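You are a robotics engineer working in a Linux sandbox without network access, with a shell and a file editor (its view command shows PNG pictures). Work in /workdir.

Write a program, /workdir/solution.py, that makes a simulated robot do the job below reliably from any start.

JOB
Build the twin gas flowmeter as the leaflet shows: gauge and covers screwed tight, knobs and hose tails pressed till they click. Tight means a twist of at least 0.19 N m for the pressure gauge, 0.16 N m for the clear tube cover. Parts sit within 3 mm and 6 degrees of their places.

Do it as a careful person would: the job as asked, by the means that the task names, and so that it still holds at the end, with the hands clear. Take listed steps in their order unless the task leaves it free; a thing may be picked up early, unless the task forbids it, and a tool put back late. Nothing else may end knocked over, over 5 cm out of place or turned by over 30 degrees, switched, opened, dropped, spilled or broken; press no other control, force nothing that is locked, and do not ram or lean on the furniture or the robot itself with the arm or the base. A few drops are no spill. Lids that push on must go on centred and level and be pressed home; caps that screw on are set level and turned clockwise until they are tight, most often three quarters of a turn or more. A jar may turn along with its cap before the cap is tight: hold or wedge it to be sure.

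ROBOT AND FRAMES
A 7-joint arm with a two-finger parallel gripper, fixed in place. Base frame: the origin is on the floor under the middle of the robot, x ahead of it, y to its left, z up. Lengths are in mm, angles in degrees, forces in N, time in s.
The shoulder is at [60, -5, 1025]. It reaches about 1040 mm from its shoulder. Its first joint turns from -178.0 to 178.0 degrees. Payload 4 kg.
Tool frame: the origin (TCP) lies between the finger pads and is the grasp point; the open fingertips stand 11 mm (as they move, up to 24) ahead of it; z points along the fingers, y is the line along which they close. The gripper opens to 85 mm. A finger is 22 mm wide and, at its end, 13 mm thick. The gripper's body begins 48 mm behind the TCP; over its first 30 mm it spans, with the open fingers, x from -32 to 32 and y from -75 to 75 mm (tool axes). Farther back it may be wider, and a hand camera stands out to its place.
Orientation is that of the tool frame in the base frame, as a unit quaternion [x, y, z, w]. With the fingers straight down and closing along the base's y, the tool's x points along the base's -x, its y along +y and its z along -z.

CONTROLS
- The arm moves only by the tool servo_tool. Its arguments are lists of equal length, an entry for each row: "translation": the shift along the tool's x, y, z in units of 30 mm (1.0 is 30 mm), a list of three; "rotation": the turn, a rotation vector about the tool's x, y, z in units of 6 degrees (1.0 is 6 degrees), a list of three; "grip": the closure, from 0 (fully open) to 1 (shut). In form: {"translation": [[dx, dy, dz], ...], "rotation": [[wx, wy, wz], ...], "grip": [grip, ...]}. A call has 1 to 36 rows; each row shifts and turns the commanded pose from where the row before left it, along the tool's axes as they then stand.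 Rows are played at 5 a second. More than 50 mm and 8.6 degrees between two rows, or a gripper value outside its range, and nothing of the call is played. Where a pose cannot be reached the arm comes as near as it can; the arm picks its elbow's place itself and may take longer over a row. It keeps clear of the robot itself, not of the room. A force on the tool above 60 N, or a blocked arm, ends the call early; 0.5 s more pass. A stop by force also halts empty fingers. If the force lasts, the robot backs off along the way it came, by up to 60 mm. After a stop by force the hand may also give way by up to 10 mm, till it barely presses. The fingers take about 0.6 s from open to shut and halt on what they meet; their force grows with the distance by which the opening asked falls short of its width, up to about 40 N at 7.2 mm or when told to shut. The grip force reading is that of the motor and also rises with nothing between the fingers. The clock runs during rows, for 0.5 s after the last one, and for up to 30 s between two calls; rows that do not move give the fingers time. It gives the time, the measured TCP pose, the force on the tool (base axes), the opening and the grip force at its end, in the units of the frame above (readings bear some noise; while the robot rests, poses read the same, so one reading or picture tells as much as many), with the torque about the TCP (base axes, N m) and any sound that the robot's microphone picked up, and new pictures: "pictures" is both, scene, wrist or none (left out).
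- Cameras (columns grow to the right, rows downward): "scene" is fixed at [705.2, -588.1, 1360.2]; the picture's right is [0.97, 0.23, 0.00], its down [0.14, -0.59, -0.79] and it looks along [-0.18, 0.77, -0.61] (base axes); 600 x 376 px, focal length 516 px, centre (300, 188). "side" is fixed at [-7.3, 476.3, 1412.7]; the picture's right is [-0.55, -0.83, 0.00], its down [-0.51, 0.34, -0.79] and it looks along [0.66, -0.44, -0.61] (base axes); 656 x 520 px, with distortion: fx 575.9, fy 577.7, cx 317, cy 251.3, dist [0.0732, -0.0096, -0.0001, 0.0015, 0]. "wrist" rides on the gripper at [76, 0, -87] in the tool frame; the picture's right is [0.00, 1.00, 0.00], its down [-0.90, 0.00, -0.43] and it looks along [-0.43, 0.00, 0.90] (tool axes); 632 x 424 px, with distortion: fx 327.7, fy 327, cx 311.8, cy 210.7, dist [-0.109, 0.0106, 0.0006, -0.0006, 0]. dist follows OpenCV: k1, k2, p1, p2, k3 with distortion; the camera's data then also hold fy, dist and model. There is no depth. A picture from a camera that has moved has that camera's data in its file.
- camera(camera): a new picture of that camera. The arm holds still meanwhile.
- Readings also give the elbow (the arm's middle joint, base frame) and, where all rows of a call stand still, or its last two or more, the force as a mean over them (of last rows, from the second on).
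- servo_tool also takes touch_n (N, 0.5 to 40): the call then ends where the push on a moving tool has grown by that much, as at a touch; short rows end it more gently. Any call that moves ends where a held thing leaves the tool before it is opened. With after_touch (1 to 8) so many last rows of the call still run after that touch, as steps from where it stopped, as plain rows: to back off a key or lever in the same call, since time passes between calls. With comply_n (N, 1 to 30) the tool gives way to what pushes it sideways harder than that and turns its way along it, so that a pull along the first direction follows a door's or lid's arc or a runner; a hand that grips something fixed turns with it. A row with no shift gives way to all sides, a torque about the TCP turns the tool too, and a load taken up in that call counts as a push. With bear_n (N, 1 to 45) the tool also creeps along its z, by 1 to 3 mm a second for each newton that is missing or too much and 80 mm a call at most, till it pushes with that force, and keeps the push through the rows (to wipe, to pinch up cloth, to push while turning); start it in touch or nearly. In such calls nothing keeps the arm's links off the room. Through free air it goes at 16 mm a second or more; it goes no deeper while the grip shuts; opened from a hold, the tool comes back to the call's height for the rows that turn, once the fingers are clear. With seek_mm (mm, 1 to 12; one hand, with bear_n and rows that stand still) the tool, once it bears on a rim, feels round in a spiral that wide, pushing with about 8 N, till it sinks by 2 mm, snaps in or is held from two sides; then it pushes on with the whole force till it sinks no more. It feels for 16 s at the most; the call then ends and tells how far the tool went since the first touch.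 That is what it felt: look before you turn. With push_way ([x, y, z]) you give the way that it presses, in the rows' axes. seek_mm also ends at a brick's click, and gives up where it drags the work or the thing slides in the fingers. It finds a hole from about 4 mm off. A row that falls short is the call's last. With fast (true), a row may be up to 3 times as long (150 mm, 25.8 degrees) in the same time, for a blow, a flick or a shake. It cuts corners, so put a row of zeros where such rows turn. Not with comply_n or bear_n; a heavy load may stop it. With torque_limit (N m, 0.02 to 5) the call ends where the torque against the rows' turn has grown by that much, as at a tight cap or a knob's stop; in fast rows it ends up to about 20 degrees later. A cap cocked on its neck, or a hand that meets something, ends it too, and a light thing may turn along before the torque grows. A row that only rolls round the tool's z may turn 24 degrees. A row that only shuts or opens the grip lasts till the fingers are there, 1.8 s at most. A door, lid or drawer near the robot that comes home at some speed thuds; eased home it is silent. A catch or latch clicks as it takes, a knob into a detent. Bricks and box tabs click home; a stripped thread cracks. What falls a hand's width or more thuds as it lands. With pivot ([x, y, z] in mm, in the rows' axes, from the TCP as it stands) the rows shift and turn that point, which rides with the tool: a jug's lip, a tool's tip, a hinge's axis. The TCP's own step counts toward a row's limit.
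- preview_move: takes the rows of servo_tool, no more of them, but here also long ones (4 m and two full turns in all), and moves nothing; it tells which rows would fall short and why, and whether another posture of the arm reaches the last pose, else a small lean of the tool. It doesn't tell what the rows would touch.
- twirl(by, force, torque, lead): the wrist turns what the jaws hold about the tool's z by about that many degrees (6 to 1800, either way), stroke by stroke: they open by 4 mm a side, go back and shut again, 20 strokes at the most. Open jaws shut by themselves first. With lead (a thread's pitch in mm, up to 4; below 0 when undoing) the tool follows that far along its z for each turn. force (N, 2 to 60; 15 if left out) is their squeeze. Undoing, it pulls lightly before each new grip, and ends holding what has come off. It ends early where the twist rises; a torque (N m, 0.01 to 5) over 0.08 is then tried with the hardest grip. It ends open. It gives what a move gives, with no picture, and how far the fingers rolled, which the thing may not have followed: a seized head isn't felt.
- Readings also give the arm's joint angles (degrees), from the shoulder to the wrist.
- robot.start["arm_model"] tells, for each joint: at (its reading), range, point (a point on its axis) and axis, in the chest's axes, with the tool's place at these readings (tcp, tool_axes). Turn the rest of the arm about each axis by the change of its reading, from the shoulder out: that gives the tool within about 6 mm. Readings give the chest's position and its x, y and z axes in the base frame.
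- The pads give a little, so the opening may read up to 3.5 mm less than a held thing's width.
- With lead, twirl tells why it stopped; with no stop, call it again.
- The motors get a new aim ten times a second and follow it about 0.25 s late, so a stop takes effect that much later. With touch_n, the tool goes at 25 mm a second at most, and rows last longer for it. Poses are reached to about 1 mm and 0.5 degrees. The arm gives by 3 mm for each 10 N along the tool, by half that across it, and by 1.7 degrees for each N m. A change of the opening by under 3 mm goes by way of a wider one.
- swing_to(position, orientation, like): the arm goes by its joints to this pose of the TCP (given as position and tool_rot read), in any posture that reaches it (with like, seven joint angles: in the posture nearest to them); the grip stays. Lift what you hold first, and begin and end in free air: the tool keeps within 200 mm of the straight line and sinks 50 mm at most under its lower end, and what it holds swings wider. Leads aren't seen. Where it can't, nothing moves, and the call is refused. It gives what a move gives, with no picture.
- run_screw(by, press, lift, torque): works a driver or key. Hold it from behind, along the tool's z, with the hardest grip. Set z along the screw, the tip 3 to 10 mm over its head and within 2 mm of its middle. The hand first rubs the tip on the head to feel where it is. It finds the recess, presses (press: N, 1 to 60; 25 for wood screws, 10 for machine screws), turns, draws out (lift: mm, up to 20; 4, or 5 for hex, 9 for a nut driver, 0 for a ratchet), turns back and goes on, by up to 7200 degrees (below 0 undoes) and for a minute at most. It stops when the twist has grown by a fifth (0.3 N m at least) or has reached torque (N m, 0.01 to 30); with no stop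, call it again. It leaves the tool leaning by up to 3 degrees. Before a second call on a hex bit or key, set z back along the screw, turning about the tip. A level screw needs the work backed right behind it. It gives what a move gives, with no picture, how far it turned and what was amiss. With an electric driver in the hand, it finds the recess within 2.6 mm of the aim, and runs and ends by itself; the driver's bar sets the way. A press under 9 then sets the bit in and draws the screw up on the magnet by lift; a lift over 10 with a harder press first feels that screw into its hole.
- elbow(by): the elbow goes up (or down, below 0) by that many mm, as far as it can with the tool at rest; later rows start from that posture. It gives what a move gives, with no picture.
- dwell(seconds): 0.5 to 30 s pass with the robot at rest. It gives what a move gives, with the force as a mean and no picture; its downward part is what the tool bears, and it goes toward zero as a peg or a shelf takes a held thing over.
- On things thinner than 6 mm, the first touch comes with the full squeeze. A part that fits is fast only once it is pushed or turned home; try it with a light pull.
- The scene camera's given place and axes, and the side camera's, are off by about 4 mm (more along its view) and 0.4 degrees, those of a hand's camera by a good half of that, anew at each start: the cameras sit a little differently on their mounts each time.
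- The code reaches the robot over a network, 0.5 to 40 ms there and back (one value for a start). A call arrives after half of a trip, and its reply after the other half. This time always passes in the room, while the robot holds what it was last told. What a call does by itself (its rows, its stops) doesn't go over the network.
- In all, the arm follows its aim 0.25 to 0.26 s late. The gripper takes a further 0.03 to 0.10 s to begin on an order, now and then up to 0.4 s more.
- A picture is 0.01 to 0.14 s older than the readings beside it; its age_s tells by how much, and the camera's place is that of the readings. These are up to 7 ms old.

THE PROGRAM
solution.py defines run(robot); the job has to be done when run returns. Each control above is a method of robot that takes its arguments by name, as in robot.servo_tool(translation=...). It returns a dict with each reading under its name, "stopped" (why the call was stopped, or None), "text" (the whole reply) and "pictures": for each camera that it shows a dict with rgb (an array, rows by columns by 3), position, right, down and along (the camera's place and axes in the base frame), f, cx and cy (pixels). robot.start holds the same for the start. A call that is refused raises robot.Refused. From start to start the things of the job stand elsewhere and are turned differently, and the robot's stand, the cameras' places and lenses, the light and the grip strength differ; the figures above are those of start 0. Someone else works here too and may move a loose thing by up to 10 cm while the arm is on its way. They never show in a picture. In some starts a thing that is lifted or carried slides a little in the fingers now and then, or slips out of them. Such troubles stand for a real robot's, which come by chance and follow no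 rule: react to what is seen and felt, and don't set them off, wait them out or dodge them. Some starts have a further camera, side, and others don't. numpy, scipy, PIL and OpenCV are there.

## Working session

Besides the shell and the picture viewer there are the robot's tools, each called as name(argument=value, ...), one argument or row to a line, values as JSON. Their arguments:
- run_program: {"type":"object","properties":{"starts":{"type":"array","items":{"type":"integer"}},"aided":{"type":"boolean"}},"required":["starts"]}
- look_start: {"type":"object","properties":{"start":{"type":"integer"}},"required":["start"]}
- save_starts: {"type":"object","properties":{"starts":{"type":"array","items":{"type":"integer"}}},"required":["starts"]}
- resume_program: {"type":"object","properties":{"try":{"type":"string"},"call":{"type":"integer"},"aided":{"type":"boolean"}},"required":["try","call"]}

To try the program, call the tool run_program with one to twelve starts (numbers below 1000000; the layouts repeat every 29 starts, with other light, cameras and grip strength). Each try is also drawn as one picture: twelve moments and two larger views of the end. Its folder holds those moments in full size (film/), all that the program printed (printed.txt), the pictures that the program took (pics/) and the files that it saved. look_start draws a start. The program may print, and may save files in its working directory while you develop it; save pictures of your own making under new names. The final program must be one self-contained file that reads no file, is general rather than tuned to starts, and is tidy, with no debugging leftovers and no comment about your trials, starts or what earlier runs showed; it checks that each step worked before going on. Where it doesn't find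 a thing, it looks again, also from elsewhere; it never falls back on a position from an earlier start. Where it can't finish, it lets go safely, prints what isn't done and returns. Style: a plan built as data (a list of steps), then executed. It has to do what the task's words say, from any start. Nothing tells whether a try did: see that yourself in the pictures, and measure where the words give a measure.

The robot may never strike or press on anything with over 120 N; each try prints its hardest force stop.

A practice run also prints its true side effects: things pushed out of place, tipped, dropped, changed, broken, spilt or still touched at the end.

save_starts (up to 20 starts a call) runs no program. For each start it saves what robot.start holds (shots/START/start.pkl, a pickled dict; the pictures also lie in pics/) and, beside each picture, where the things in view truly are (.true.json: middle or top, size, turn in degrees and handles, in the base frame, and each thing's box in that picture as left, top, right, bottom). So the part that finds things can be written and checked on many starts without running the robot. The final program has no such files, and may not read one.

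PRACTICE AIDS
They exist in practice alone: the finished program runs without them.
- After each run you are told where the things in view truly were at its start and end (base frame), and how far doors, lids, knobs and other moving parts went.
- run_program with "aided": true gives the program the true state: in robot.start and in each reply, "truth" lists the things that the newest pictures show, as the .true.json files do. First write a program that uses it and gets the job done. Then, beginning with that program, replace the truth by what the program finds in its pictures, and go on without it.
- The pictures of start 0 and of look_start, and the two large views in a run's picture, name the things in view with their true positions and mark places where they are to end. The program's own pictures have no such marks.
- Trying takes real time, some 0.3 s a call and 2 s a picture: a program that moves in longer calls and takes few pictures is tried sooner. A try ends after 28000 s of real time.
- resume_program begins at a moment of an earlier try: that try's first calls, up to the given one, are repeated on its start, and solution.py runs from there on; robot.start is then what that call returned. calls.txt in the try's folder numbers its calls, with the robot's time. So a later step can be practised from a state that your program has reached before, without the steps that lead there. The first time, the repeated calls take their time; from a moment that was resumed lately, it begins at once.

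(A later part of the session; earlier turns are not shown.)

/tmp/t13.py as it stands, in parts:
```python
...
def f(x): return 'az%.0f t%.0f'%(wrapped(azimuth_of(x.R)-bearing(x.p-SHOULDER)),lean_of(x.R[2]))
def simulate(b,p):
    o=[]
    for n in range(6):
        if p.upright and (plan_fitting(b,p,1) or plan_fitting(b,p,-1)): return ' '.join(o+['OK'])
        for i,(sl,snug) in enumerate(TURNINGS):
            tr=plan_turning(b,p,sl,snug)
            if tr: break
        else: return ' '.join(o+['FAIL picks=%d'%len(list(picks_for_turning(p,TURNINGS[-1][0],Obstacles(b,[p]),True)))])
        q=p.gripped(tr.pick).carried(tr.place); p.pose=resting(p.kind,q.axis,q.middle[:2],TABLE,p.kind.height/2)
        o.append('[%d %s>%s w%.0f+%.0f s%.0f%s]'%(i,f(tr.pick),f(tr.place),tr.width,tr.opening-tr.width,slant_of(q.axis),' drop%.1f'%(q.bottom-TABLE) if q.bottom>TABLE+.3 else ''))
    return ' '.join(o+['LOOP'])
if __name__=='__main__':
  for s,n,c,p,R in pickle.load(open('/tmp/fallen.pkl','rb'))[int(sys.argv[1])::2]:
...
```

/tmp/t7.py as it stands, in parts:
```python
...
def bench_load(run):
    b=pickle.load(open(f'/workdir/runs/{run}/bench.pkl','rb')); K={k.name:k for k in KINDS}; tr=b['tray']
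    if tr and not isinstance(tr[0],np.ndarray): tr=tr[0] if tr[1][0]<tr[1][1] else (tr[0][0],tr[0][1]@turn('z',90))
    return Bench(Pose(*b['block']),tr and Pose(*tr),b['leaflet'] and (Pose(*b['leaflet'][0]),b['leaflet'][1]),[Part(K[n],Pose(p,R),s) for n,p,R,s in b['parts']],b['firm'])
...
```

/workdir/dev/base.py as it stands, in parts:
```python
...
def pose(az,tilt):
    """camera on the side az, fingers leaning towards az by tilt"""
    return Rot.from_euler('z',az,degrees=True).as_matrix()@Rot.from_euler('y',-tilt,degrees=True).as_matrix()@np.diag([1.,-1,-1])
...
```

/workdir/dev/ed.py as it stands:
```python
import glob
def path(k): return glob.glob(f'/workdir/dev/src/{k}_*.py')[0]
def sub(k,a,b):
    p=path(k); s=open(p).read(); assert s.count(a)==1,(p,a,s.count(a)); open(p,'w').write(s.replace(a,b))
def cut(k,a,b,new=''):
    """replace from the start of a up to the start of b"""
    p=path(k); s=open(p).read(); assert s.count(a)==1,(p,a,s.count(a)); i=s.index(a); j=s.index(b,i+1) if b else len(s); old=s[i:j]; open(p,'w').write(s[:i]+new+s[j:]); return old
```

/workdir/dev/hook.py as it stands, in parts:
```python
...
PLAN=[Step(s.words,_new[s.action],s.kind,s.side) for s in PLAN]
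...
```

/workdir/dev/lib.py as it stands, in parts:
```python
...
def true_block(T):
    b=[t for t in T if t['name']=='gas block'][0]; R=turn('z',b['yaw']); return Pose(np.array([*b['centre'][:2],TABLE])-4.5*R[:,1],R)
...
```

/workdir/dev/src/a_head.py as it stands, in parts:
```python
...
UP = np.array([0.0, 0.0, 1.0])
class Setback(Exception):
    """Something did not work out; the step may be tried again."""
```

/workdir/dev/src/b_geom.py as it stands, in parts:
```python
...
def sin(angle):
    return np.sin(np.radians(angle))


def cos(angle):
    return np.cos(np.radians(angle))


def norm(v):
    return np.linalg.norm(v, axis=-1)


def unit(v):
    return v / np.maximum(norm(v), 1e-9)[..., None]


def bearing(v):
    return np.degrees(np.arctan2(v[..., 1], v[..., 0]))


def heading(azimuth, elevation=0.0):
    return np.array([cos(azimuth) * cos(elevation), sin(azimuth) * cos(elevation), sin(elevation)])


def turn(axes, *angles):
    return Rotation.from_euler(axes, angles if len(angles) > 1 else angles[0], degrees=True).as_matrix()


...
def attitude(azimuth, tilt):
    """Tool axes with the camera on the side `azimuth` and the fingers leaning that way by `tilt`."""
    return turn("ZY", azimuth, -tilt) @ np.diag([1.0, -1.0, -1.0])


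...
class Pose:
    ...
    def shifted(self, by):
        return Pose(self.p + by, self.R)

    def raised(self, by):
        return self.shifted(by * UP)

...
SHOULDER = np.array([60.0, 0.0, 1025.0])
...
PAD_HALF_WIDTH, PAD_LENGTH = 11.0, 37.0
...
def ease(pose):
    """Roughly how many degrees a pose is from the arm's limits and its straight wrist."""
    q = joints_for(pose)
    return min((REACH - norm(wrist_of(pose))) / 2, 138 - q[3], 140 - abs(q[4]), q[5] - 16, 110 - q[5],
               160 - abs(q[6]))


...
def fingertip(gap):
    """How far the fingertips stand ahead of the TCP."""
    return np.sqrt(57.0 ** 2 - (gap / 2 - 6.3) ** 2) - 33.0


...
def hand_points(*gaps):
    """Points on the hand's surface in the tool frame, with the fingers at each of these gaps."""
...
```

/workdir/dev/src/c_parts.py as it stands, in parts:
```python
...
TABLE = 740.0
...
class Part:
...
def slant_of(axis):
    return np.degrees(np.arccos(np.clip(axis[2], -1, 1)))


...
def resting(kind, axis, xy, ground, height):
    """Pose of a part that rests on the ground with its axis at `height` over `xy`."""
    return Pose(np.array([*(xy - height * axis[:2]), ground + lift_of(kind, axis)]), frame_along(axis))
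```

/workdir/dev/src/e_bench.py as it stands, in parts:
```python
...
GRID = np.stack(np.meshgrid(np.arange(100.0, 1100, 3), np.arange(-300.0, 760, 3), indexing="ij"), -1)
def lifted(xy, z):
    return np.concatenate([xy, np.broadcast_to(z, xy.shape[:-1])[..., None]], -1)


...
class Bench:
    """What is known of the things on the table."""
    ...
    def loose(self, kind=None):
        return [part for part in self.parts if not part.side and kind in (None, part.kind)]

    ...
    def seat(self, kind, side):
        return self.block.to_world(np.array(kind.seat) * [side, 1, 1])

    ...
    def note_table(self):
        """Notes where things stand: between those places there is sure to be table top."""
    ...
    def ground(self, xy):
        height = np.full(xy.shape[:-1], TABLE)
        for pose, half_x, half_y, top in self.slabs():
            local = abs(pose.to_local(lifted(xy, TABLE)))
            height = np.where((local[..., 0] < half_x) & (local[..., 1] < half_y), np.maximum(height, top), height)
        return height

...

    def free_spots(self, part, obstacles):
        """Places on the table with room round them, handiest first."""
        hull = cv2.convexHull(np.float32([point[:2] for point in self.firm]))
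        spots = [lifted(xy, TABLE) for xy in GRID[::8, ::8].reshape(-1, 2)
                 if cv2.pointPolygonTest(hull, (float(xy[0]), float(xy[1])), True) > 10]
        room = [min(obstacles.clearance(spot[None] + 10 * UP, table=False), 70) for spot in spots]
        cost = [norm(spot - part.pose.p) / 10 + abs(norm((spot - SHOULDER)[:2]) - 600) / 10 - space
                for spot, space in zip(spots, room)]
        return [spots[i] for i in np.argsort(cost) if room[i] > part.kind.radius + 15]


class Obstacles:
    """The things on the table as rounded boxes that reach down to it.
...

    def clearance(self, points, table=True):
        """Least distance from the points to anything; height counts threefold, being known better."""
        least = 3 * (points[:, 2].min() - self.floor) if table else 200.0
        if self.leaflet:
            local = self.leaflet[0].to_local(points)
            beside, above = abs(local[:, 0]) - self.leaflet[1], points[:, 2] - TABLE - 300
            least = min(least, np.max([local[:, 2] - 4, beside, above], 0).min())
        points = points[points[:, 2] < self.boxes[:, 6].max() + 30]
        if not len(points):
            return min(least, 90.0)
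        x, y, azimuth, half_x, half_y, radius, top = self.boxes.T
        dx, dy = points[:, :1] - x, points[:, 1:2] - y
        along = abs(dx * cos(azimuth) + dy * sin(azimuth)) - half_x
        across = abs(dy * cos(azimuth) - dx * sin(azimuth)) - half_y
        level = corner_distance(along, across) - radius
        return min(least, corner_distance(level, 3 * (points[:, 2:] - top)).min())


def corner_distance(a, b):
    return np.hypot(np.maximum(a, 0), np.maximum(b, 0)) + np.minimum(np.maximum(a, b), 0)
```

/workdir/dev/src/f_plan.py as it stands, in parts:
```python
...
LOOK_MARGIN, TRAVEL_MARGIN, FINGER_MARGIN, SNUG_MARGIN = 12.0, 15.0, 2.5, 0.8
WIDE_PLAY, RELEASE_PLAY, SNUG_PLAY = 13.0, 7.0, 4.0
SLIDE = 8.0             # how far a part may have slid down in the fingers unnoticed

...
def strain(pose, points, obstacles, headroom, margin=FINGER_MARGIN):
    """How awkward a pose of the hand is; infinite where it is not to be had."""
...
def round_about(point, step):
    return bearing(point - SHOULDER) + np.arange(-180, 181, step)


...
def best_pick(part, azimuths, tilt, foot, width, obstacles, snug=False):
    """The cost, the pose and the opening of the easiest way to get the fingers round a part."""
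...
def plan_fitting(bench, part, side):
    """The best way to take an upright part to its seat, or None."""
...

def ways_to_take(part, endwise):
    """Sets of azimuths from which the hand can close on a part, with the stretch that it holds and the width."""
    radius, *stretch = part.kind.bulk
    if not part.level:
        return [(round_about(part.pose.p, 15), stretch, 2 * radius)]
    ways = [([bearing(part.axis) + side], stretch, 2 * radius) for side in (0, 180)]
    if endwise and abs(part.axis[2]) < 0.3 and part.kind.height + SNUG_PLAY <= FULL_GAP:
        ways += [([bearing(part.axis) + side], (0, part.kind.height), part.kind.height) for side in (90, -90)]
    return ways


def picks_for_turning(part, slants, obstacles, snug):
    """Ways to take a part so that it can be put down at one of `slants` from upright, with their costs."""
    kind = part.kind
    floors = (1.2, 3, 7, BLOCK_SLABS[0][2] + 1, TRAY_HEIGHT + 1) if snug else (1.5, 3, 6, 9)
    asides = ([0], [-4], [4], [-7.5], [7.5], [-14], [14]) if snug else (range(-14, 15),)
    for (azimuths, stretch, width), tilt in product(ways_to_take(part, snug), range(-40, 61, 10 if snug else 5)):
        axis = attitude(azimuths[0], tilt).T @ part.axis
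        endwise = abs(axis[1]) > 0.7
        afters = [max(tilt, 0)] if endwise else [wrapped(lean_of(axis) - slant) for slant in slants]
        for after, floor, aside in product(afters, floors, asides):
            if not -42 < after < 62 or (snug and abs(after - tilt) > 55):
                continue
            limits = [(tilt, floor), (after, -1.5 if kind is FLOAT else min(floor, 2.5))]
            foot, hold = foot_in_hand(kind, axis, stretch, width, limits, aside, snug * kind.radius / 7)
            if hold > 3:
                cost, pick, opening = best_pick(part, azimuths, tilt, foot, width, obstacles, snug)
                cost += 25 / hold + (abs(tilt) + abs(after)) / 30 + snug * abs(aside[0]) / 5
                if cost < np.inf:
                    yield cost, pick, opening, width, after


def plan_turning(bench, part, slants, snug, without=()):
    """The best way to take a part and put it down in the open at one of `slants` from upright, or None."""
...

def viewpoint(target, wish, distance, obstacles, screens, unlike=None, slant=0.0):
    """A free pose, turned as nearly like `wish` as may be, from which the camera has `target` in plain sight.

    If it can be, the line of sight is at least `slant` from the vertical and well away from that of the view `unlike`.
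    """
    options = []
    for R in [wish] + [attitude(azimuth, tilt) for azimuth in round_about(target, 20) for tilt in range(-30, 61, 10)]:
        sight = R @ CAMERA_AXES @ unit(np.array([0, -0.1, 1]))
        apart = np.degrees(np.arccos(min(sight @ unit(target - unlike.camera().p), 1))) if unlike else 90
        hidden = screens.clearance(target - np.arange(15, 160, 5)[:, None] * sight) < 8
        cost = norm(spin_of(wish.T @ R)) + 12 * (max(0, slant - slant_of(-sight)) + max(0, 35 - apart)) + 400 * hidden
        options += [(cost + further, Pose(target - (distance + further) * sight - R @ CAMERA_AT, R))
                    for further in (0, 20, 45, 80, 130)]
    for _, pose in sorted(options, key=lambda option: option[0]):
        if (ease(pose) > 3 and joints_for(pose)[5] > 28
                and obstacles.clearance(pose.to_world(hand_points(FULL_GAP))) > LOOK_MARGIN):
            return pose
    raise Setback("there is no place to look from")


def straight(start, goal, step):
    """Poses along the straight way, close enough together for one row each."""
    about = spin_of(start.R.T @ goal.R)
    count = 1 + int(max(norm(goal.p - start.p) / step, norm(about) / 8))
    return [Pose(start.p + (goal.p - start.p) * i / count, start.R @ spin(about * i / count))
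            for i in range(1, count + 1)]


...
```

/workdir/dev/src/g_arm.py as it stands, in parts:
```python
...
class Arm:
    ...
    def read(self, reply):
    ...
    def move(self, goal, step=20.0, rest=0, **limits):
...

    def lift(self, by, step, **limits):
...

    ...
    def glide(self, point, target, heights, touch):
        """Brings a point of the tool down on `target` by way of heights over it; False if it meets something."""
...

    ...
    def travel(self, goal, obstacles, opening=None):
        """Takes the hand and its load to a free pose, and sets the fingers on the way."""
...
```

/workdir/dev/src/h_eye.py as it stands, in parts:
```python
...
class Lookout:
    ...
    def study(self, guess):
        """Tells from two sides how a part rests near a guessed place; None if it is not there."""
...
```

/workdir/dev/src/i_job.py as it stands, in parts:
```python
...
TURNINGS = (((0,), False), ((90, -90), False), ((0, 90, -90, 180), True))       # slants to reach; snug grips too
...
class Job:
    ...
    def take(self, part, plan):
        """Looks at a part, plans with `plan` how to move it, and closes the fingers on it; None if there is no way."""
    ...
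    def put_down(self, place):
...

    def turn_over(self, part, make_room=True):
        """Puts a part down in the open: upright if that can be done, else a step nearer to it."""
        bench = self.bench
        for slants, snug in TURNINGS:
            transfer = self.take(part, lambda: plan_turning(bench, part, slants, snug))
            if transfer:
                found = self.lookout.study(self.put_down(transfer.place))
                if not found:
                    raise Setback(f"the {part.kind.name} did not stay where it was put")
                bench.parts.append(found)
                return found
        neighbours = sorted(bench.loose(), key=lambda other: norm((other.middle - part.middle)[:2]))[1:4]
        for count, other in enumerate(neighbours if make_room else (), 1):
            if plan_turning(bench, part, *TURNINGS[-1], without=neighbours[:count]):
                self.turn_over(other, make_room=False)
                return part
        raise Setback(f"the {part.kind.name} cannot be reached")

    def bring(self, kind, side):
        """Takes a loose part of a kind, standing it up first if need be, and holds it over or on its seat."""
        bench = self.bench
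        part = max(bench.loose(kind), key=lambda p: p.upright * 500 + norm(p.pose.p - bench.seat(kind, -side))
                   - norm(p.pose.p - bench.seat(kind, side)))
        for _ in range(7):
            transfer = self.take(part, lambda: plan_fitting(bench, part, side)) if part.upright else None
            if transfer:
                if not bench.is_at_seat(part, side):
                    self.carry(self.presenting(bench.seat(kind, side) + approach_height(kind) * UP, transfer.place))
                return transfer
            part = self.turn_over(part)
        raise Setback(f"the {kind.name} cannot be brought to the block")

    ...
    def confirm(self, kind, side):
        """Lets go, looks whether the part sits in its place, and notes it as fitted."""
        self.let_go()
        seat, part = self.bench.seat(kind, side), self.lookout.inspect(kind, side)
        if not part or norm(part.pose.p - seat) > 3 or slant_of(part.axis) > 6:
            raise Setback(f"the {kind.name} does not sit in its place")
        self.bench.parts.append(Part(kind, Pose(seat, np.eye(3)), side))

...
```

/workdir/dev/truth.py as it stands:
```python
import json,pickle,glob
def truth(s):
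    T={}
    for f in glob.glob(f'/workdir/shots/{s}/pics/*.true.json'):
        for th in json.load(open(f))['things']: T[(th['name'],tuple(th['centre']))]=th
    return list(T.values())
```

View /workdir/runs/015_start9/film.png

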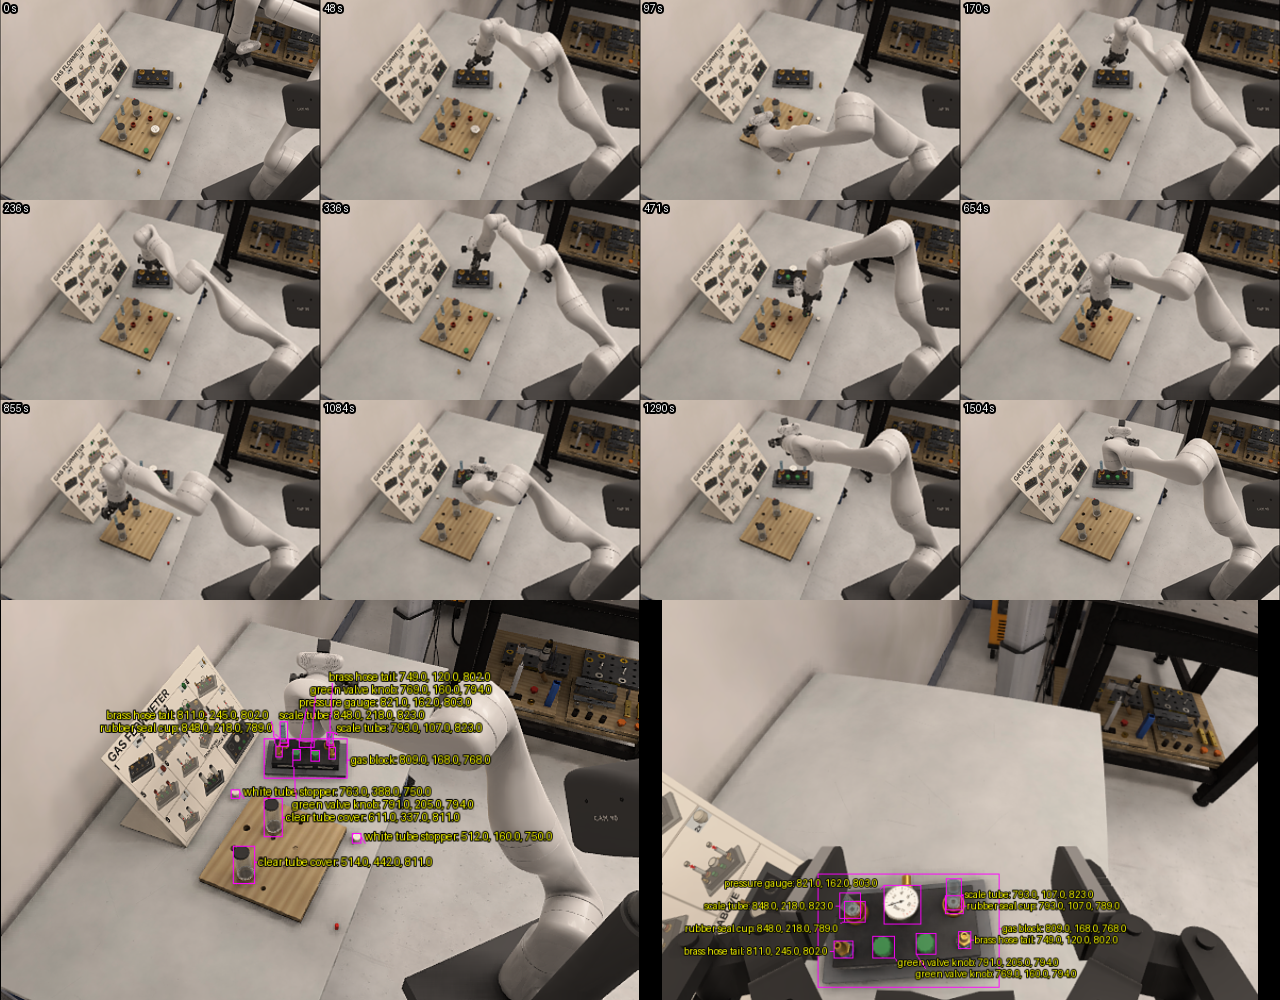

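```bash
cd /workdir/dev; python - <<'E'
import sys; sys.path.insert(0,'/workdir/dev')
from ed import *
sub('f','''def ways_to_take(part, endwise):
    """Sets of azimuths from which the hand can close on a part, with the stretch that it holds and the width."""
    radius, *stretch = part.kind.bulk
    if not part.level:
        return [(round_about(part.pose.p, 15), stretch, 2 * radius)]
''','''def ways_to_take(part, obstacles, endwise):
    """Sets of azimuths from which the hand can close on a part, with the stretch that it holds and the width."""
    radius, *stretch = part.kind.bulk
    if not part.level:
        return [(np.r_[round_about(part.pose.p, 20), obstacles.squared_to(part.middle)], stretch, 2 * radius)]
''')
sub('f','product(ways_to_take(part, snug), range(-40, 61, 10 if snug else 5))','product(ways_to_take(part, obstacles, snug), range(-40, 61, 5))')
sub('f','''asides = ([0], [-4], [4], [-7.5], [7.5], [-14], [14]) if snug else (range(-14, 15),)''','''asides = ([0], [-4], [4], [-7], [7], [-9], [9], [-14], [14]) if snug else (range(-14, 15),)''')
sub('f','''        for after, floor, aside in product(afters, floors, asides):
            if not -42 < after < 62 or (snug and abs(after - tilt) > 55):
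                continue
''','''        afters = [after for after in afters if -42 < after < 62 and not (snug and abs(after - tilt) > 55)]
        handy = [azimuth for azimuth in azimuths if ease(Pose(part.middle + 15 * UP, attitude(azimuth, tilt))) > -8]
        for after, floor, aside in product(afters if handy else (), floors, asides):
''')
sub('f','best_pick(part, azimuths, tilt, foot, width, obstacles, snug)\n                cost +=','best_pick(part, handy, tilt, foot, width, obstacles, snug)\n                cost +=')
sub('e','''    def clearance(self, points, table=True):''','''    def squared_to(self, point):
        """The azimuths along and across the walls near a point."""
        walls = self.boxes[(self.boxes[:, 3] > 0) & (self.distances(lifted(point[None, :2], TABLE))[0] < 25), 2]
        return np.add.outer(np.unique(walls), np.arange(0, 360, 90)).ravel()

    def distances(self, points):
        x, y, azimuth, half_x, half_y, radius, top = self.boxes.T
        dx, dy = points[:, :1] - x, points[:, 1:2] - y
        along = abs(dx * cos(azimuth) + dy * sin(azimuth)) - half_x
        across = abs(dy * cos(azimuth) - dx * sin(azimuth)) - half_y
        return corner_distance(corner_distance(along, across) - radius, 3 * (points[:, 2:] - top))

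    def clearance(self, points, table=True):''')
cut('e','        if not len(points):\n            return min(least, 90.0)','def corner_distance','''        return min(least, self.distances(points).min(initial=90.0))


''')
sub('i','''        if not part or norm(part.pose.p - seat) > 3 or slant_of(part.axis) > 6:''','''        if not part or norm((part.pose.p - seat)[:2]) > 3 or part.pose.p[2] > seat[2] + 2.5 or slant_of(part.axis) > 6:''')
E
cat > /tmp/t4.py <<'E'
from t13 import *
from truth import truth
def bench_of(s):
    T=truth(s); tu=[t for t in T if 'scale' in t['name']]; R=turn('z',tu[0]['yaw']); c=lifted(np.mean([t['centre'][:2] for t in tu],0),740.)+R@OFF
    b=Bench(true_block(T),Pose(c,R@turn('z',ROT)))
    for t in T:
        if t['name'] in NAMES:
            k=NAMES[t['name']]; ax=UP if t['tilt']==0 else -UP if t['tilt']>150 else heading(t['yaw']); xy=np.array(t['centre'][:2])
            b.parts.append(Part(k,resting(k,ax,xy,b.ground(xy)-k.sunk,k.height/2)))
    b.note_table(); return b
b=bench_load('015_start9'); T=truth(9); tu=[t for t in T if 'scale' in t['name']]; R=turn('z',tu[0]['yaw'])
OFF=R.T@(b.tray.p-lifted(np.mean([t['centre'][:2] for t in tu],0),740.)); ROT=90*round((bearing(b.tray.R[:,0])-tu[0]['yaw'])/90)
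if __name__=='__main__':
  for s in map(int,sys.argv[1:]):
    b=bench_of(s); o=[]; t0=time.time()
    for st in PLAN[1:]:
        if not b.loose(st.kind): o.append('none'); continue
        p=max(b.loose(st.kind), key=lambda p: p.upright * 500 + norm(p.pose.p - b.seat(st.kind, -st.side)) - norm(p.pose.p - b.seat(st.kind, st.side)))
        if not(p.upright and plan_fitting(b,p,st.side)):
            r=simulate(b,p); o.append(st.kind.name[-5:]+':'+re.sub(r'az-?\d+ ','',r)+('' if plan_fitting(b,p,st.side) else ' NOFIT'))
        p.pose=Pose(b.seat(st.kind,st.side),np.eye(3)); p.side=st.side
    print(s,*o,'%.0fs'%(time.time()-t0),flush=True)
E
cd /tmp; (timeout 575 python t4.py $(seq 0 2 28) > o1.txt 2>&1 &  timeout 575 python t4.py $(seq 1 2 27) > o2.txt 2>&1; wait); cat o1.txt o2.txt | sort -n
```

```text
0 13s
1 14s
2 11s
3 14s
4 opper:[2 t-5>t0 w20+13 s90] [0 t-35>t55 w21+13 s0] OK 33s
5 float:[2 t0>t0 w10+13 s0 drop0.9] OK opper:[1 t-30>t60 w21+13 s90 drop0.5] [0 t-35>t55 w21+13 s0] OK 136s
6 opper:[2 t-5>t0 w20+13 s90] [0 t-30>t60 w21+13 s0] OK 35s
7 opper:[2 t15>t15 w20+13 s90] [0 t-40>t50 w21+13 s0] OK 19s
8 15s
9 float:[2 t5>t5 w10+13 s0 drop1.0] OK 84s
10 float:[0 t5>t5 w10+13 s0] OK 50s
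11 16s
12 18s
13 18s
14 float:[2 t-10>t-10 w10+13 s0] OK 130s
15 opper:[2 t-10>t-10 w21+7 s0] OK 114s
16 float:[0 t5>t5 w10+13 s0] OK opper:[1 t-30>t60 w21+13 s90 drop0.5] [0 t-30>t60 w21+13 s0] OK 43s
17 float:[0 t-5>t-5 w10+13 s0] OK 37s
18 l cup:OK NOFIT 29s
19 16s
20 15s
21 float:[0 t-5>t-5 w10+13 s0] OK 51s
22 20s
23 16s
24 17s
25 23s
26 13s
28 opper:[2 t0>t0 w20+13 s90] [0 t-30>t60 w21+13 s0] OK 35s
```

```bash
cd /workdir/dev; python - <<'E'
import sys; sys.path.insert(0,'/workdir/dev')
from ed import *
sub('f','''def viewpoint(''','''def ways_out(bench, part):
    """Level shifts by which a part can slide out into the open."""
    obstacles, surface = Obstacles(bench, [part]), part.surface() + UP
    least = min(obstacles.clearance(surface, table=False), 0) - 1
    for azimuth in np.r_[obstacles.squared_to(part.middle), np.arange(0, 360, 30)]:
        for shift in np.arange(10, 300, 10)[:, None] * heading(azimuth):
            room = obstacles.clearance(surface + shift, table=False)
            if room < least or not bench.is_over_table(part.middle + shift, -25):
                break
            if room > 20 and norm(shift) > 25 and norm((part.middle + shift - SHOULDER)[:2]) < HANDY_REACH:
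                yield shift
                break


def plan_nudge(bench, part):
    """Where the shut fingers begin and end a push that slides a part into the open, and its shift; or None."""
    points, obstacles, on_the_way = hand_points(0), Obstacles(bench), Obstacles(bench, [part])
    azimuths, options = np.r_[round_about(part.middle, 20), on_the_way.squared_to(part.middle)], []
    for shift, azimuth, tilt in product(ways_out(bench, part), azimuths, range(0, 46, 15)):
        way, R = unit(shift), attitude(azimuth, tilt)
        rear = part.middle + way * ((part.surface() - part.middle) @ way).min()
        for behind, aside in product((19, 35), (0, 6, -6, 11, -11)):
            tip = rear - behind * way + aside * np.cross(UP, way)
            start = Pose(lifted(tip[:2], part.bottom + 2 + PAD_HALF_WIDTH * sin(tilt)) - fingertip(0) * R[:, 2], R)
            cost = norm(shift) / 40 + abs(aside) / 4 + tilt / 20 + strain(start, points, obstacles, 30, SNUG_MARGIN)
            if cost < np.inf:
                options.append((cost, start, start.shifted(shift + (behind - 12) * way), shift))
    for _, start, end, shift in sorted(options, key=lambda option: option[0]):
        if all(strain(pose, points, on_the_way, 30, SNUG_MARGIN) < np.inf for pose in straight(start, end, 12)):
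            return start, end, shift
    return None


def viewpoint(''')
sub('f','''SLIDE = 8.0 ''','''HANDY_REACH = 790.0
SLIDE = 8.0 ''')
cut('e','    def free_spots','        room = [min(obstacles','''    def is_over_table(self, point, margin):
        hull = cv2.convexHull(np.float32([known[:2] for known in self.firm]))
        return cv2.pointPolygonTest(hull, (float(point[0]), float(point[1])), True) > margin

    def free_spots(self, part, obstacles):
        """Places on the table with room round them, handiest first."""
        spots = [lifted(xy, TABLE) for xy in GRID[::8, ::8].reshape(-1, 2) if self.is_over_table(xy, 10)]
''')
cut('i','    def turn_over','    def bring','''    def nudge(self, part, start, end, shift):
        """Slides a part along with the shut fingers; gives it as it is then expected to be."""
        arm = self.arm
        arm.travel(start.raised(35), Obstacles(self.bench), 1.0)
        self.bench.parts.remove(part)
        if arm.glide(np.zeros(3), start.p, (15, 6, 2, 0), 4):
            arm.move(end, 3, touch_n=2.5)
        arm.move(arm.pose.shifted(-4 * unit(shift)), 4)
        arm.lift(30, 8)
        return Part(part.kind, part.pose.shifted(shift))

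    def find_again(self, part):
        found = self.lookout.study(part)
        if not found:
            raise Setback(f"the {part.kind.name} did not stay where it was put")
        self.bench.parts.append(found)
        return found

    def turn_over(self, part, make_room=True):
        """Brings a part a step nearer to standing upright in the open."""
        bench = self.bench
        for slants, snug in TURNINGS:
            transfer = self.take(part, lambda: plan_turning(bench, part, slants, snug))
            if transfer:
                return self.find_again(self.put_down(transfer.place))
        others = [other for other in bench.loose() if other is not part and norm(other.middle - part.middle) < 130]
        others = sorted(others, key=lambda other: norm((other.middle - part.middle)[:2]) - other.kind.height / 2)[:3]
        if make_room and others and plan_turning(bench, part, *TURNINGS[-1], without=others):
            self.turn_over(others[0], make_room=False)
            return part
        push = plan_nudge(bench, part)
        if not push:
            raise Setback(f"the {part.kind.name} cannot be reached")
        return self.find_again(self.nudge(part, *push))

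''')
E
cd /tmp; python - <<'E'
s=open('t13.py').read()
a=s.index("        else: return ' '.join(o+['FAIL"); b=s.index("\n",a)
s=s[:a]+'''        else:
            others=sorted([q for q in b.loose() if q is not p and norm(q.middle-p.middle)<130],key=lambda q:norm((q.middle-p.middle)[:2])-q.kind.height/2)[:3]
            if others and plan_turning(b,p,*TURNINGS[-1],without=others): b.parts.remove(others[0]); o.append('room'); continue
            push=plan_nudge(b,p)
            if not push: return ' '.join(o+['FAIL ways=%d'%len(list(ways_out(b,p)))])
            o.append('[nudge %s %.0f]'%(f(push[0]),norm(push[2]))); p.pose=p.pose.shifted(push[2]); continue'''+s[b:]
open('t13.py','w').write(s)
E
(python t14.py 0 32 > o1.txt 2>&1 &  python t14.py 1 32 > o2.txt 2>&1; wait); cat o1.txt o2.txt | sed -E 's/az-?[0-9]+ //g' | sort -k2,2 > o3.txt; grep -c OK o3.txt; grep -v OK o3.txt; grep -E 'nudge|room' o3.txt | grep OK
```

```text
Still running in the background as job /tmp/bash_jobs.1000/ff090b475a03 (pid 4299).
```

```bash
cat /tmp/bash_jobs.1000/ff090b475a03/stdout; cat /tmp/bash_jobs.1000/ff090b475a03/stderr | tail; cd /workdir/dev; wc -l src/*; cat /tmp/t14.py
```

```text
57
25  knob 90 block par100 r891 FAIL ways=2 3s
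25  tail 90 block par100 r852 FAIL ways=2 2s
18 cover 90 block par100 r822 FAIL ways=0 0s
5 cover 90 block par100 r582 FAIL ways=0 12s
7 float 0 block par0 r836 FAIL ways=2 15s
18 gauge 180 tray par0 r779 room [2 t15>t15 w42+13 s180] [2 t20>t20 w42+13 s180] [2 t20>t20 w42+13 s180] [2 t20>t20 w42+13 s180] [2 t20>t20 w42+13 s180] LOOP 193s
9 l cup 90 tray par84 r705 FAIL ways=6 42s
5  knob 90 tray par59 r429 room [2 t0>t0 w21+4 s90] [0 t-30>t60 w21+13 s0] OK 59s
4  tail 90 tray par100 r433 room [2 t0>t0 w41+13 s90] [0 t-35>t55 w16+13 s0] OK 35s
25  tube 90 tray par92 r742 [nudge t15 80] [2 t15>t15 w80+5 s90] [0 t-30>t60 w16+13 s0] OK 9s
5  tube 90 tray par100 r390 room [2 t0>t0 w80+5 s90] [0 t-30>t60 w16+13 s0] OK 52s
25 float 0 block par0 r789 [nudge t45 70] OK 33s
9 l cup 90 tray par100 r709 room [2 t0>t0 w19+13 s90] [0 t-30>t60 w23+13 s0] OK 42s
18 opper 0 tray par0 r761 room OK 67s
   23 src/a_head.py
  172 src/b_geom.py
  138 src/c_parts.py
  309 src/d_view.py
  326 src/e_bench.py
  278 src/f_plan.py
  108 src/g_arm.py
  151 src/h_eye.py
  287 src/i_job.py
 1792 total
from t13 import *
rng=np.random.default_rng(int(sys.argv[1])); runs=['013_start4','013_start5','013_start7','013_start9','013_start18','013_start25','012_start0']
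for i in range(int(sys.argv[2])):
    run=runs[rng.integers(7)]; b=bench_load(run); k=KINDS[(i+int(sys.argv[1])*4)%8]; idx=KINDS.index(k)
    for j,kk in enumerate(KINDS[:idx]):
        for p,side in zip(b.loose(kk),(1,-1)): p.side=side; p.pose=Pose(b.seat(kk,side),np.eye(3))
    b.parts.remove(b.loose(k)[0]); ob=Obstacles(b)
    while 1:
        slant=rng.choice([0,90,90,90]) if k is not GAUGE else rng.choice([0,49,180]); wall=rng.choice(['tray','block','top'],p=[.45,.35,.2])
        P,hx,hy=(b.tray,*TRAY_HALVES) if wall=='tray' else (b.block,*BLOCK_SLABS[wall=='top'][:2]) if wall=='top' else (b.block,*BLOCK_SLABS[0][:2])
        a=rng.choice(4); n=turn('z',90*a)[:,0]; t=np.cross(UP,n); ax=heading(bearing(P.R@t)+rng.choice([0,180])+rng.choice([0,0,rng.uniform(-90,90)]),90-slant)
        c=P.to_world((n+t*rng.uniform(-.9,.9))*[hx,hy,0]); out=P.R@n; g=TABLE
        if wall=='top': c=P.to_world(rng.uniform(-.9,.9,3)*[hx,hy,0]); g=TABLE+37.8; out=0*out
        for d in np.arange(0,70,.5):
            part=Part(k,resting(k,ax,(c+d*out)[:2],g,k.height/2))
            if ob.clearance(part.surface()+.3*UP,False)>.2: break
        else: continue
        if norm((part.middle-SHOULDER)[:2])<900: break
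    b.parts.append(part); t0=time.time()
    print(run[9:],k.name[-5:],slant,wall,'par%.0f'%abs(100*ax@(P.R@t)),'r%.0f'%norm((part.middle-SHOULDER)[:2]),simulate(b,part),'%.0fs'%(time.time()-t0),flush=True)
```

```bash
cd /workdir/dev; cat src/a_head* src/b_geom* src/c_parts*
```

```text
"""Builds the twin gas flowmeter from its loose parts, by hand camera and touch.

Lengths are in mm, angles in degrees, forces in N and torques in N m.
"""
from collections import Counter
from contextlib import suppress
from dataclasses import dataclass, field
from functools import cached_property, lru_cache
from itertools import combinations, product

import cv2
import numpy as np
from scipy import ndimage
from scipy.optimize import least_squares
from scipy.spatial.transform import Rotation

UP = np.array([0.0, 0.0, 1.0])


class Setback(Exception):
    """Something did not work out; the step may be tried again."""


# ---------------------------------------------------------------- geometry

def sin(angle):
    return np.sin(np.radians(angle))


def cos(angle):
    return np.cos(np.radians(angle))


def norm(v):
    return np.linalg.norm(v, axis=-1)


def unit(v):
    return v / np.maximum(norm(v), 1e-9)[..., None]


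def bearing(v):
    return np.degrees(np.arctan2(v[..., 1], v[..., 0]))


def heading(azimuth, elevation=0.0):
    return np.array([cos(azimuth) * cos(elevation), sin(azimuth) * cos(elevation), sin(elevation)])


def turn(axes, *angles):
    return Rotation.from_euler(axes, angles if len(angles) > 1 else angles[0], degrees=True).as_matrix()


def spin(vector):
    return Rotation.from_rotvec(vector, degrees=True).as_matrix()


def spin_of(matrix):
    return Rotation.from_matrix(matrix).as_rotvec(degrees=True)


def wrapped(angle):
    return (angle + 180) % 360 - 180


def attitude(azimuth, tilt):
    """Tool axes with the camera on the side `azimuth` and the fingers leaning that way by `tilt`."""
    return turn("ZY", azimuth, -tilt) @ np.diag([1.0, -1.0, -1.0])


def azimuth_of(R):
    return bearing(R[:, 1]) + 90


def tool_up(tilt):
    """The room's up direction in the frame of a tool that leans by `tilt`."""
    return np.array([sin(tilt), 0.0, -cos(tilt)])


def lean_of(axis):
    """The tool's tilt at which an axis in its frame points straight up."""
    return np.degrees(np.arctan2(axis[0], -axis[2]))


@dataclass(frozen=True, eq=False)
class Pose:
    p: np.ndarray
    R: np.ndarray

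    def shifted(self, by):
        return Pose(self.p + by, self.R)

    def raised(self, by):
        return self.shifted(by * UP)

    def turned(self, angle, centre):
        """This pose after a turn about the vertical through `centre`."""
        about = turn("z", angle)
        return Pose(centre + about @ (self.p - centre), about @ self.R)

    def to_world(self, points):
        return np.asarray(points) @ self.R.T + self.p

    def to_local(self, points):
        return (np.asarray(points) - self.p) @ self.R


# ---------------------------------------------------------------- the robot's build

SHOULDER = np.array([60.0, 0.0, 1025.0])
UPPER_ARM, FOREARM, HAND_LENGTH = 420.8, 314.4, 309.5
REACH = 722.0
FULL_GAP = 85.0
PAD_HALF_WIDTH, PAD_LENGTH = 11.0, 37.0
CAMERA_AT = np.array([76.0, 0.0, -87.0])
CAMERA_AXES = np.array([[0.0, 1.0, 0.0], [-0.9022, 0.0, -0.4312], [-0.4312, 0.0, 0.9022]]).T
FLANGE = np.diag([-1.0, -1.0, 1.0])


def wrist_of(pose):
    return pose.p - HAND_LENGTH * pose.R[:, 2] - SHOULDER


def joints_for(pose):
    """Joint angles for a pose, with the elbow straight up."""
    wrist = wrist_of(pose)
    bend = (wrist @ wrist - UPPER_ARM ** 2 - FOREARM ** 2) / (2 * UPPER_ARM * FOREARM)
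    q4 = np.degrees(np.arccos(np.clip(bend, -1, 1)))
    q2 = np.degrees(np.arctan2(norm(wrist[:2]), wrist[2])
                    - np.arctan2(FOREARM * sin(q4), UPPER_ARM + FOREARM * cos(q4)))
    q1 = bearing(wrist)
    m = turn("ZY", q1, q2 + q4).T @ pose.R @ FLANGE
    q5, q6, q7 = np.degrees([-np.arctan2(m[1, 2], m[0, 2]), np.arccos(np.clip(m[2, 2], -1, 1)),
                             -np.arctan2(m[2, 1], -m[2, 0])])
    return np.array([q1, q2, 0.0, q4, q5, q6, q7])


def pose_for(q):
    forearm = turn("ZY", q[0], q[1] + q[3])
    R = forearm @ turn("ZYZ", -q[4], q[5], -q[6]) @ FLANGE
    upper = turn("ZY", q[0], q[1])[:, 2]
    return Pose(SHOULDER + UPPER_ARM * upper + FOREARM * forearm[:, 2] + HAND_LENGTH * R[:, 2], R)


def ease(pose):
    """Roughly how many degrees a pose is from the arm's limits and its straight wrist."""
    q = joints_for(pose)
    return min((REACH - norm(wrist_of(pose))) / 2, 138 - q[3], 140 - abs(q[4]), q[5] - 16, 110 - q[5],
               160 - abs(q[6]))


def within_reach(pose):
    """The pose, drawn in towards the shoulder if the arm is too short for it."""
    wrist = wrist_of(pose)
    excess = norm(wrist[:2]) - np.sqrt(max((REACH + 3) ** 2 - wrist[2] ** 2, 0.0))
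    return pose.shifted(-max(excess, 0.0) * heading(bearing(wrist)))


def aloft(pose):
    """The pose, raised above everything on the table."""
    return within_reach(pose.raised(max(0.0, TABLE + 330 - pose.p[2])))


def fingertip(gap):
    """How far the fingertips stand ahead of the TCP."""
    return np.sqrt(57.0 ** 2 - (gap / 2 - 6.3) ** 2) - 33.0


def box_surface(low, high, spacing):
    lines = [np.linspace(a, b, int(np.ceil((b - a) / spacing)) + 1) for a, b in zip(low, high)]
    grid = np.stack(np.meshgrid(*lines), -1).reshape(-1, 3)
    return grid[(np.isclose(grid, low) | np.isclose(grid, high)).any(1)]


def finger_boxes(gap):
    """Corners of the boxes round one finger and its links, on the +y side."""
    tip, inner = fingertip(gap), gap / 2
    joint = np.array([0, inner + 25.6, tip - 50])
    knuckle = np.array([0, 55 + gap / 10, -63 - gap / 3.6])
    link = [joint + (knuckle - joint) * share for share in (0.2, 0.45, 0.7, 0.95)]
    return [((-PAD_HALF_WIDTH, inner, tip - 38), (PAD_HALF_WIDTH, inner + 13, tip)),
            ((-20, inner, tip - 62), (20, inner + 31, tip - 38))] + [(at - (15, 9, 9), at + (15, 9, 9)) for at in link]


@lru_cache(None)
def hand_points(*gaps):
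    """Points on the hand's surface in the tool frame, with the fingers at each of these gaps."""
    finger = np.vstack([box_surface(*box, step) for gap in gaps
                        for box, step in zip(finger_boxes(gap), (4, 9, 15, 15, 15, 15))])
    body = [((-32, -45, -78), (32, 45, -48)), ((-42, -42, -310), (42, 42, -78)),
            ((-57, -22, -125), (-35, 22, -70)), ((35, -28, -125), (100, 28, -75)),
            ((35, -46, -175), (82, 46, -115))]
    return np.vstack([finger, finger * [1, -1, 1]] + [box_surface(*box, 18) for box in body])


# ---------------------------------------------------------------- the kit

TABLE = 740.0
TRAY_HALVES, TRAY_HEIGHT = (130.0, 135.0), 20.0


@dataclass(frozen=True, eq=False)
class Kind:
    """A round part; heights count from its foot along its axis."""
    name: str
    body: tuple             # cylinders: radius, from, to
    rings: tuple            # further circles that show: radius, height
    colour: str
    mark: float             # height at which that colour shows best
    band: tuple             # the stretch that the pads may hold
    width: float            # gap of the fingers on it
    seat: tuple             # where its foot ends up, in the block's frame (mirrored in x for the twin)
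    travel: float           # how far it slides or screws from first contact to its seat
    pad_floor: float        # the pads stay above this height, clear of the seat
    slants: tuple           # angles from upright at which it may lie when it has fallen
    clear: bool = False
    hollow: tuple = ()      # radius and height of an opening that tells its ends apart
    sunk: float = 0.0       # how deep it stands in its hole in the tray
    twist: float = 0.0      # torque that counts as tight
    clicks: bool = False

    @property
    def height(self):
        return self.body[-1][2]

    @property
    def radius(self):
        return max(r for r, _, _ in self.body)

    @property
    def bulk(self):
        """Its stoutest cylinder."""
        return max(self.body, key=lambda cylinder: cylinder[0] ** 2 * (cylinder[2] - cylinder[1]))

    @property
    def count(self):
        return 2 if self.seat[0] else 1


GAUGE = Kind("pressure gauge", ((8, 0, 12), (21, 12, 31)), ((19.3, 32),), "white", 32,
             (12, 30), 42, (0, 18, 47), 6.5, 13, (49, 90, 180), twist=0.19)
KNOB = Kind("valve knob", ((10.6, 0, 18),), (), "green", 15,
            (0, 18), 22, (25, -27, 45), 11, 3, (90, 180), hollow=(3.5, 0), clicks=True)
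TAIL = Kind("hose tail", ((5, 0, 12), (7.8, 12, 22), (4.4, 22, 41)), ((2.4, 41),), "brass", 20,
            (23, 40), 10, (70, -27, 41), 10, 23, (90,), clicks=True)
CUP = Kind("seal cup", ((11.4, 0, 19),), ((8.3, 19),), "red", 15,
           (0, 19), 23, (62, 18, 39), 9, 10, (90, 180), hollow=(8.3, 19))
TUBE = Kind("scale tube", ((8, 0, 18), (8, 18, 80)), ((8, 73),), "cyan", 50,
            (45, 80), 16, (62, 18, 43), 14.5, 56, (75, 90), clear=True, sunk=16)
FLOAT = Kind("float", ((4.9, 0, 17.8),), (), "red", 12,
             (0, 18), 10, (62, 18, 63), 60, 7.5, (90,))
STOPPER = Kind("stopper", ((5.4, 0, 8), (10.4, 8, 19.6)), (), "white", 19,
               (8, 19), 21, (62, 18, 115), 8, 9, (53, 90, 180))
COVER = Kind("tube cover", ((19.5, 0, 12), (18, 12, 97), (18.6, 97, 103)), (), "dark", 101,
             (65, 103), 36, (62, 18, 39.3), 5.8, 78, (77, 90, 103), clear=True, twist=0.16)
KINDS = (GAUGE, KNOB, TAIL, CUP, TUBE, FLOAT, STOPPER, COVER)

# The block, in its own frame on the table: slabs (half length, half width, top) and posts (x, y, radius, top).
BLOCK_SLABS = ((110.2, 60.1, 11.2), (90.0, 44.9, 37.8))
BLOCK_POSTS = ((0, 18, 9, 54), (0, 58, 12, 34)) + tuple(
    (side * x, y, r, top) for side in (1, -1)
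    for x, y, r, top in ((62, 18, 15, 48), (70, -27, 9, 51), (25, -27, 8.5, 45), (25, -27, 3, 56)))
# Its circles: x, y, radius, height, and +1 for an outer rim or -1 for a hole.
BLOCK_RINGS = tuple((side * x, y, r, z, way) for side in (1, -1) for x, y, r, z, way in (
    (62, 18, 14.2, 48.7, 1), (62, 18, 1.8, 39, -1), (70, -27, 8.7, 51.1, 1), (70, -27, 5.2, 51.1, -1)))


@dataclass(eq=False)
class Part:
    kind: Kind
    pose: Pose              # origin at the foot, z along the axis
    side: int = 0           # the side of the block on which it is fitted; 0 while it is loose

    @property
    def axis(self):
        return self.pose.R[:, 2]

    @property
    def middle(self):
        return self.at(self.kind.height / 2)

    @property
    def upright(self):
        return self.axis[2] > 0.9

    @property
    def level(self):
        """Whether its axis is nearer to level than to upright or upside down."""
        return abs(self.axis[2]) <= 0.9

    @property
    def bottom(self):
        return self.pose.p[2] - lift_of(self.kind, self.axis)

    def at(self, height):
        return self.pose.p + height * self.axis

    def flipped(self):
        return Part(self.kind, Pose(self.at(self.kind.height), frame_along(-self.axis)))

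    def carried(self, hand):
        """This part, posed in the tool frame, as it is in the room."""
        return Part(self.kind, Pose(hand.to_world(self.pose.p), hand.R @ self.pose.R))

    def gripped(self, hand):
        """This part in the tool frame, once the fingers have centred and squared it."""
        axis = hand.R.T @ self.axis
        axis = unit(axis * ([0, 1, 0] if abs(axis[1]) > 0.7 else [1, 0, 1]))
        middle = hand.to_local(self.middle) * [1, 0, 1]
        return Part(self.kind, Pose(middle - self.kind.height / 2 * axis, frame_along(axis)))

    def surface(self):
        return self.pose.to_world(np.vstack([circle(r, z * UP, 6)[0] for r, low, high in self.kind.body
                                             for z in np.linspace(low, high, 5)]))


def slant_of(axis):
    return np.degrees(np.arccos(np.clip(axis[2], -1, 1)))


def frame_along(axis):
    return turn("ZY", bearing(axis), slant_of(axis))


def lift_of(kind, axis):
    """How high the middle of a part's foot is above the part's lowest point."""
    return max(r * norm(axis[:2]) - z * axis[2] for r, low, high in kind.body for z in (low, high))


def resting(kind, axis, xy, ground, height):
    """Pose of a part that rests on the ground with its axis at `height` over `xy`."""
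    return Pose(np.array([*(xy - height * axis[:2]), ground + lift_of(kind, axis)]), frame_along(axis))
```

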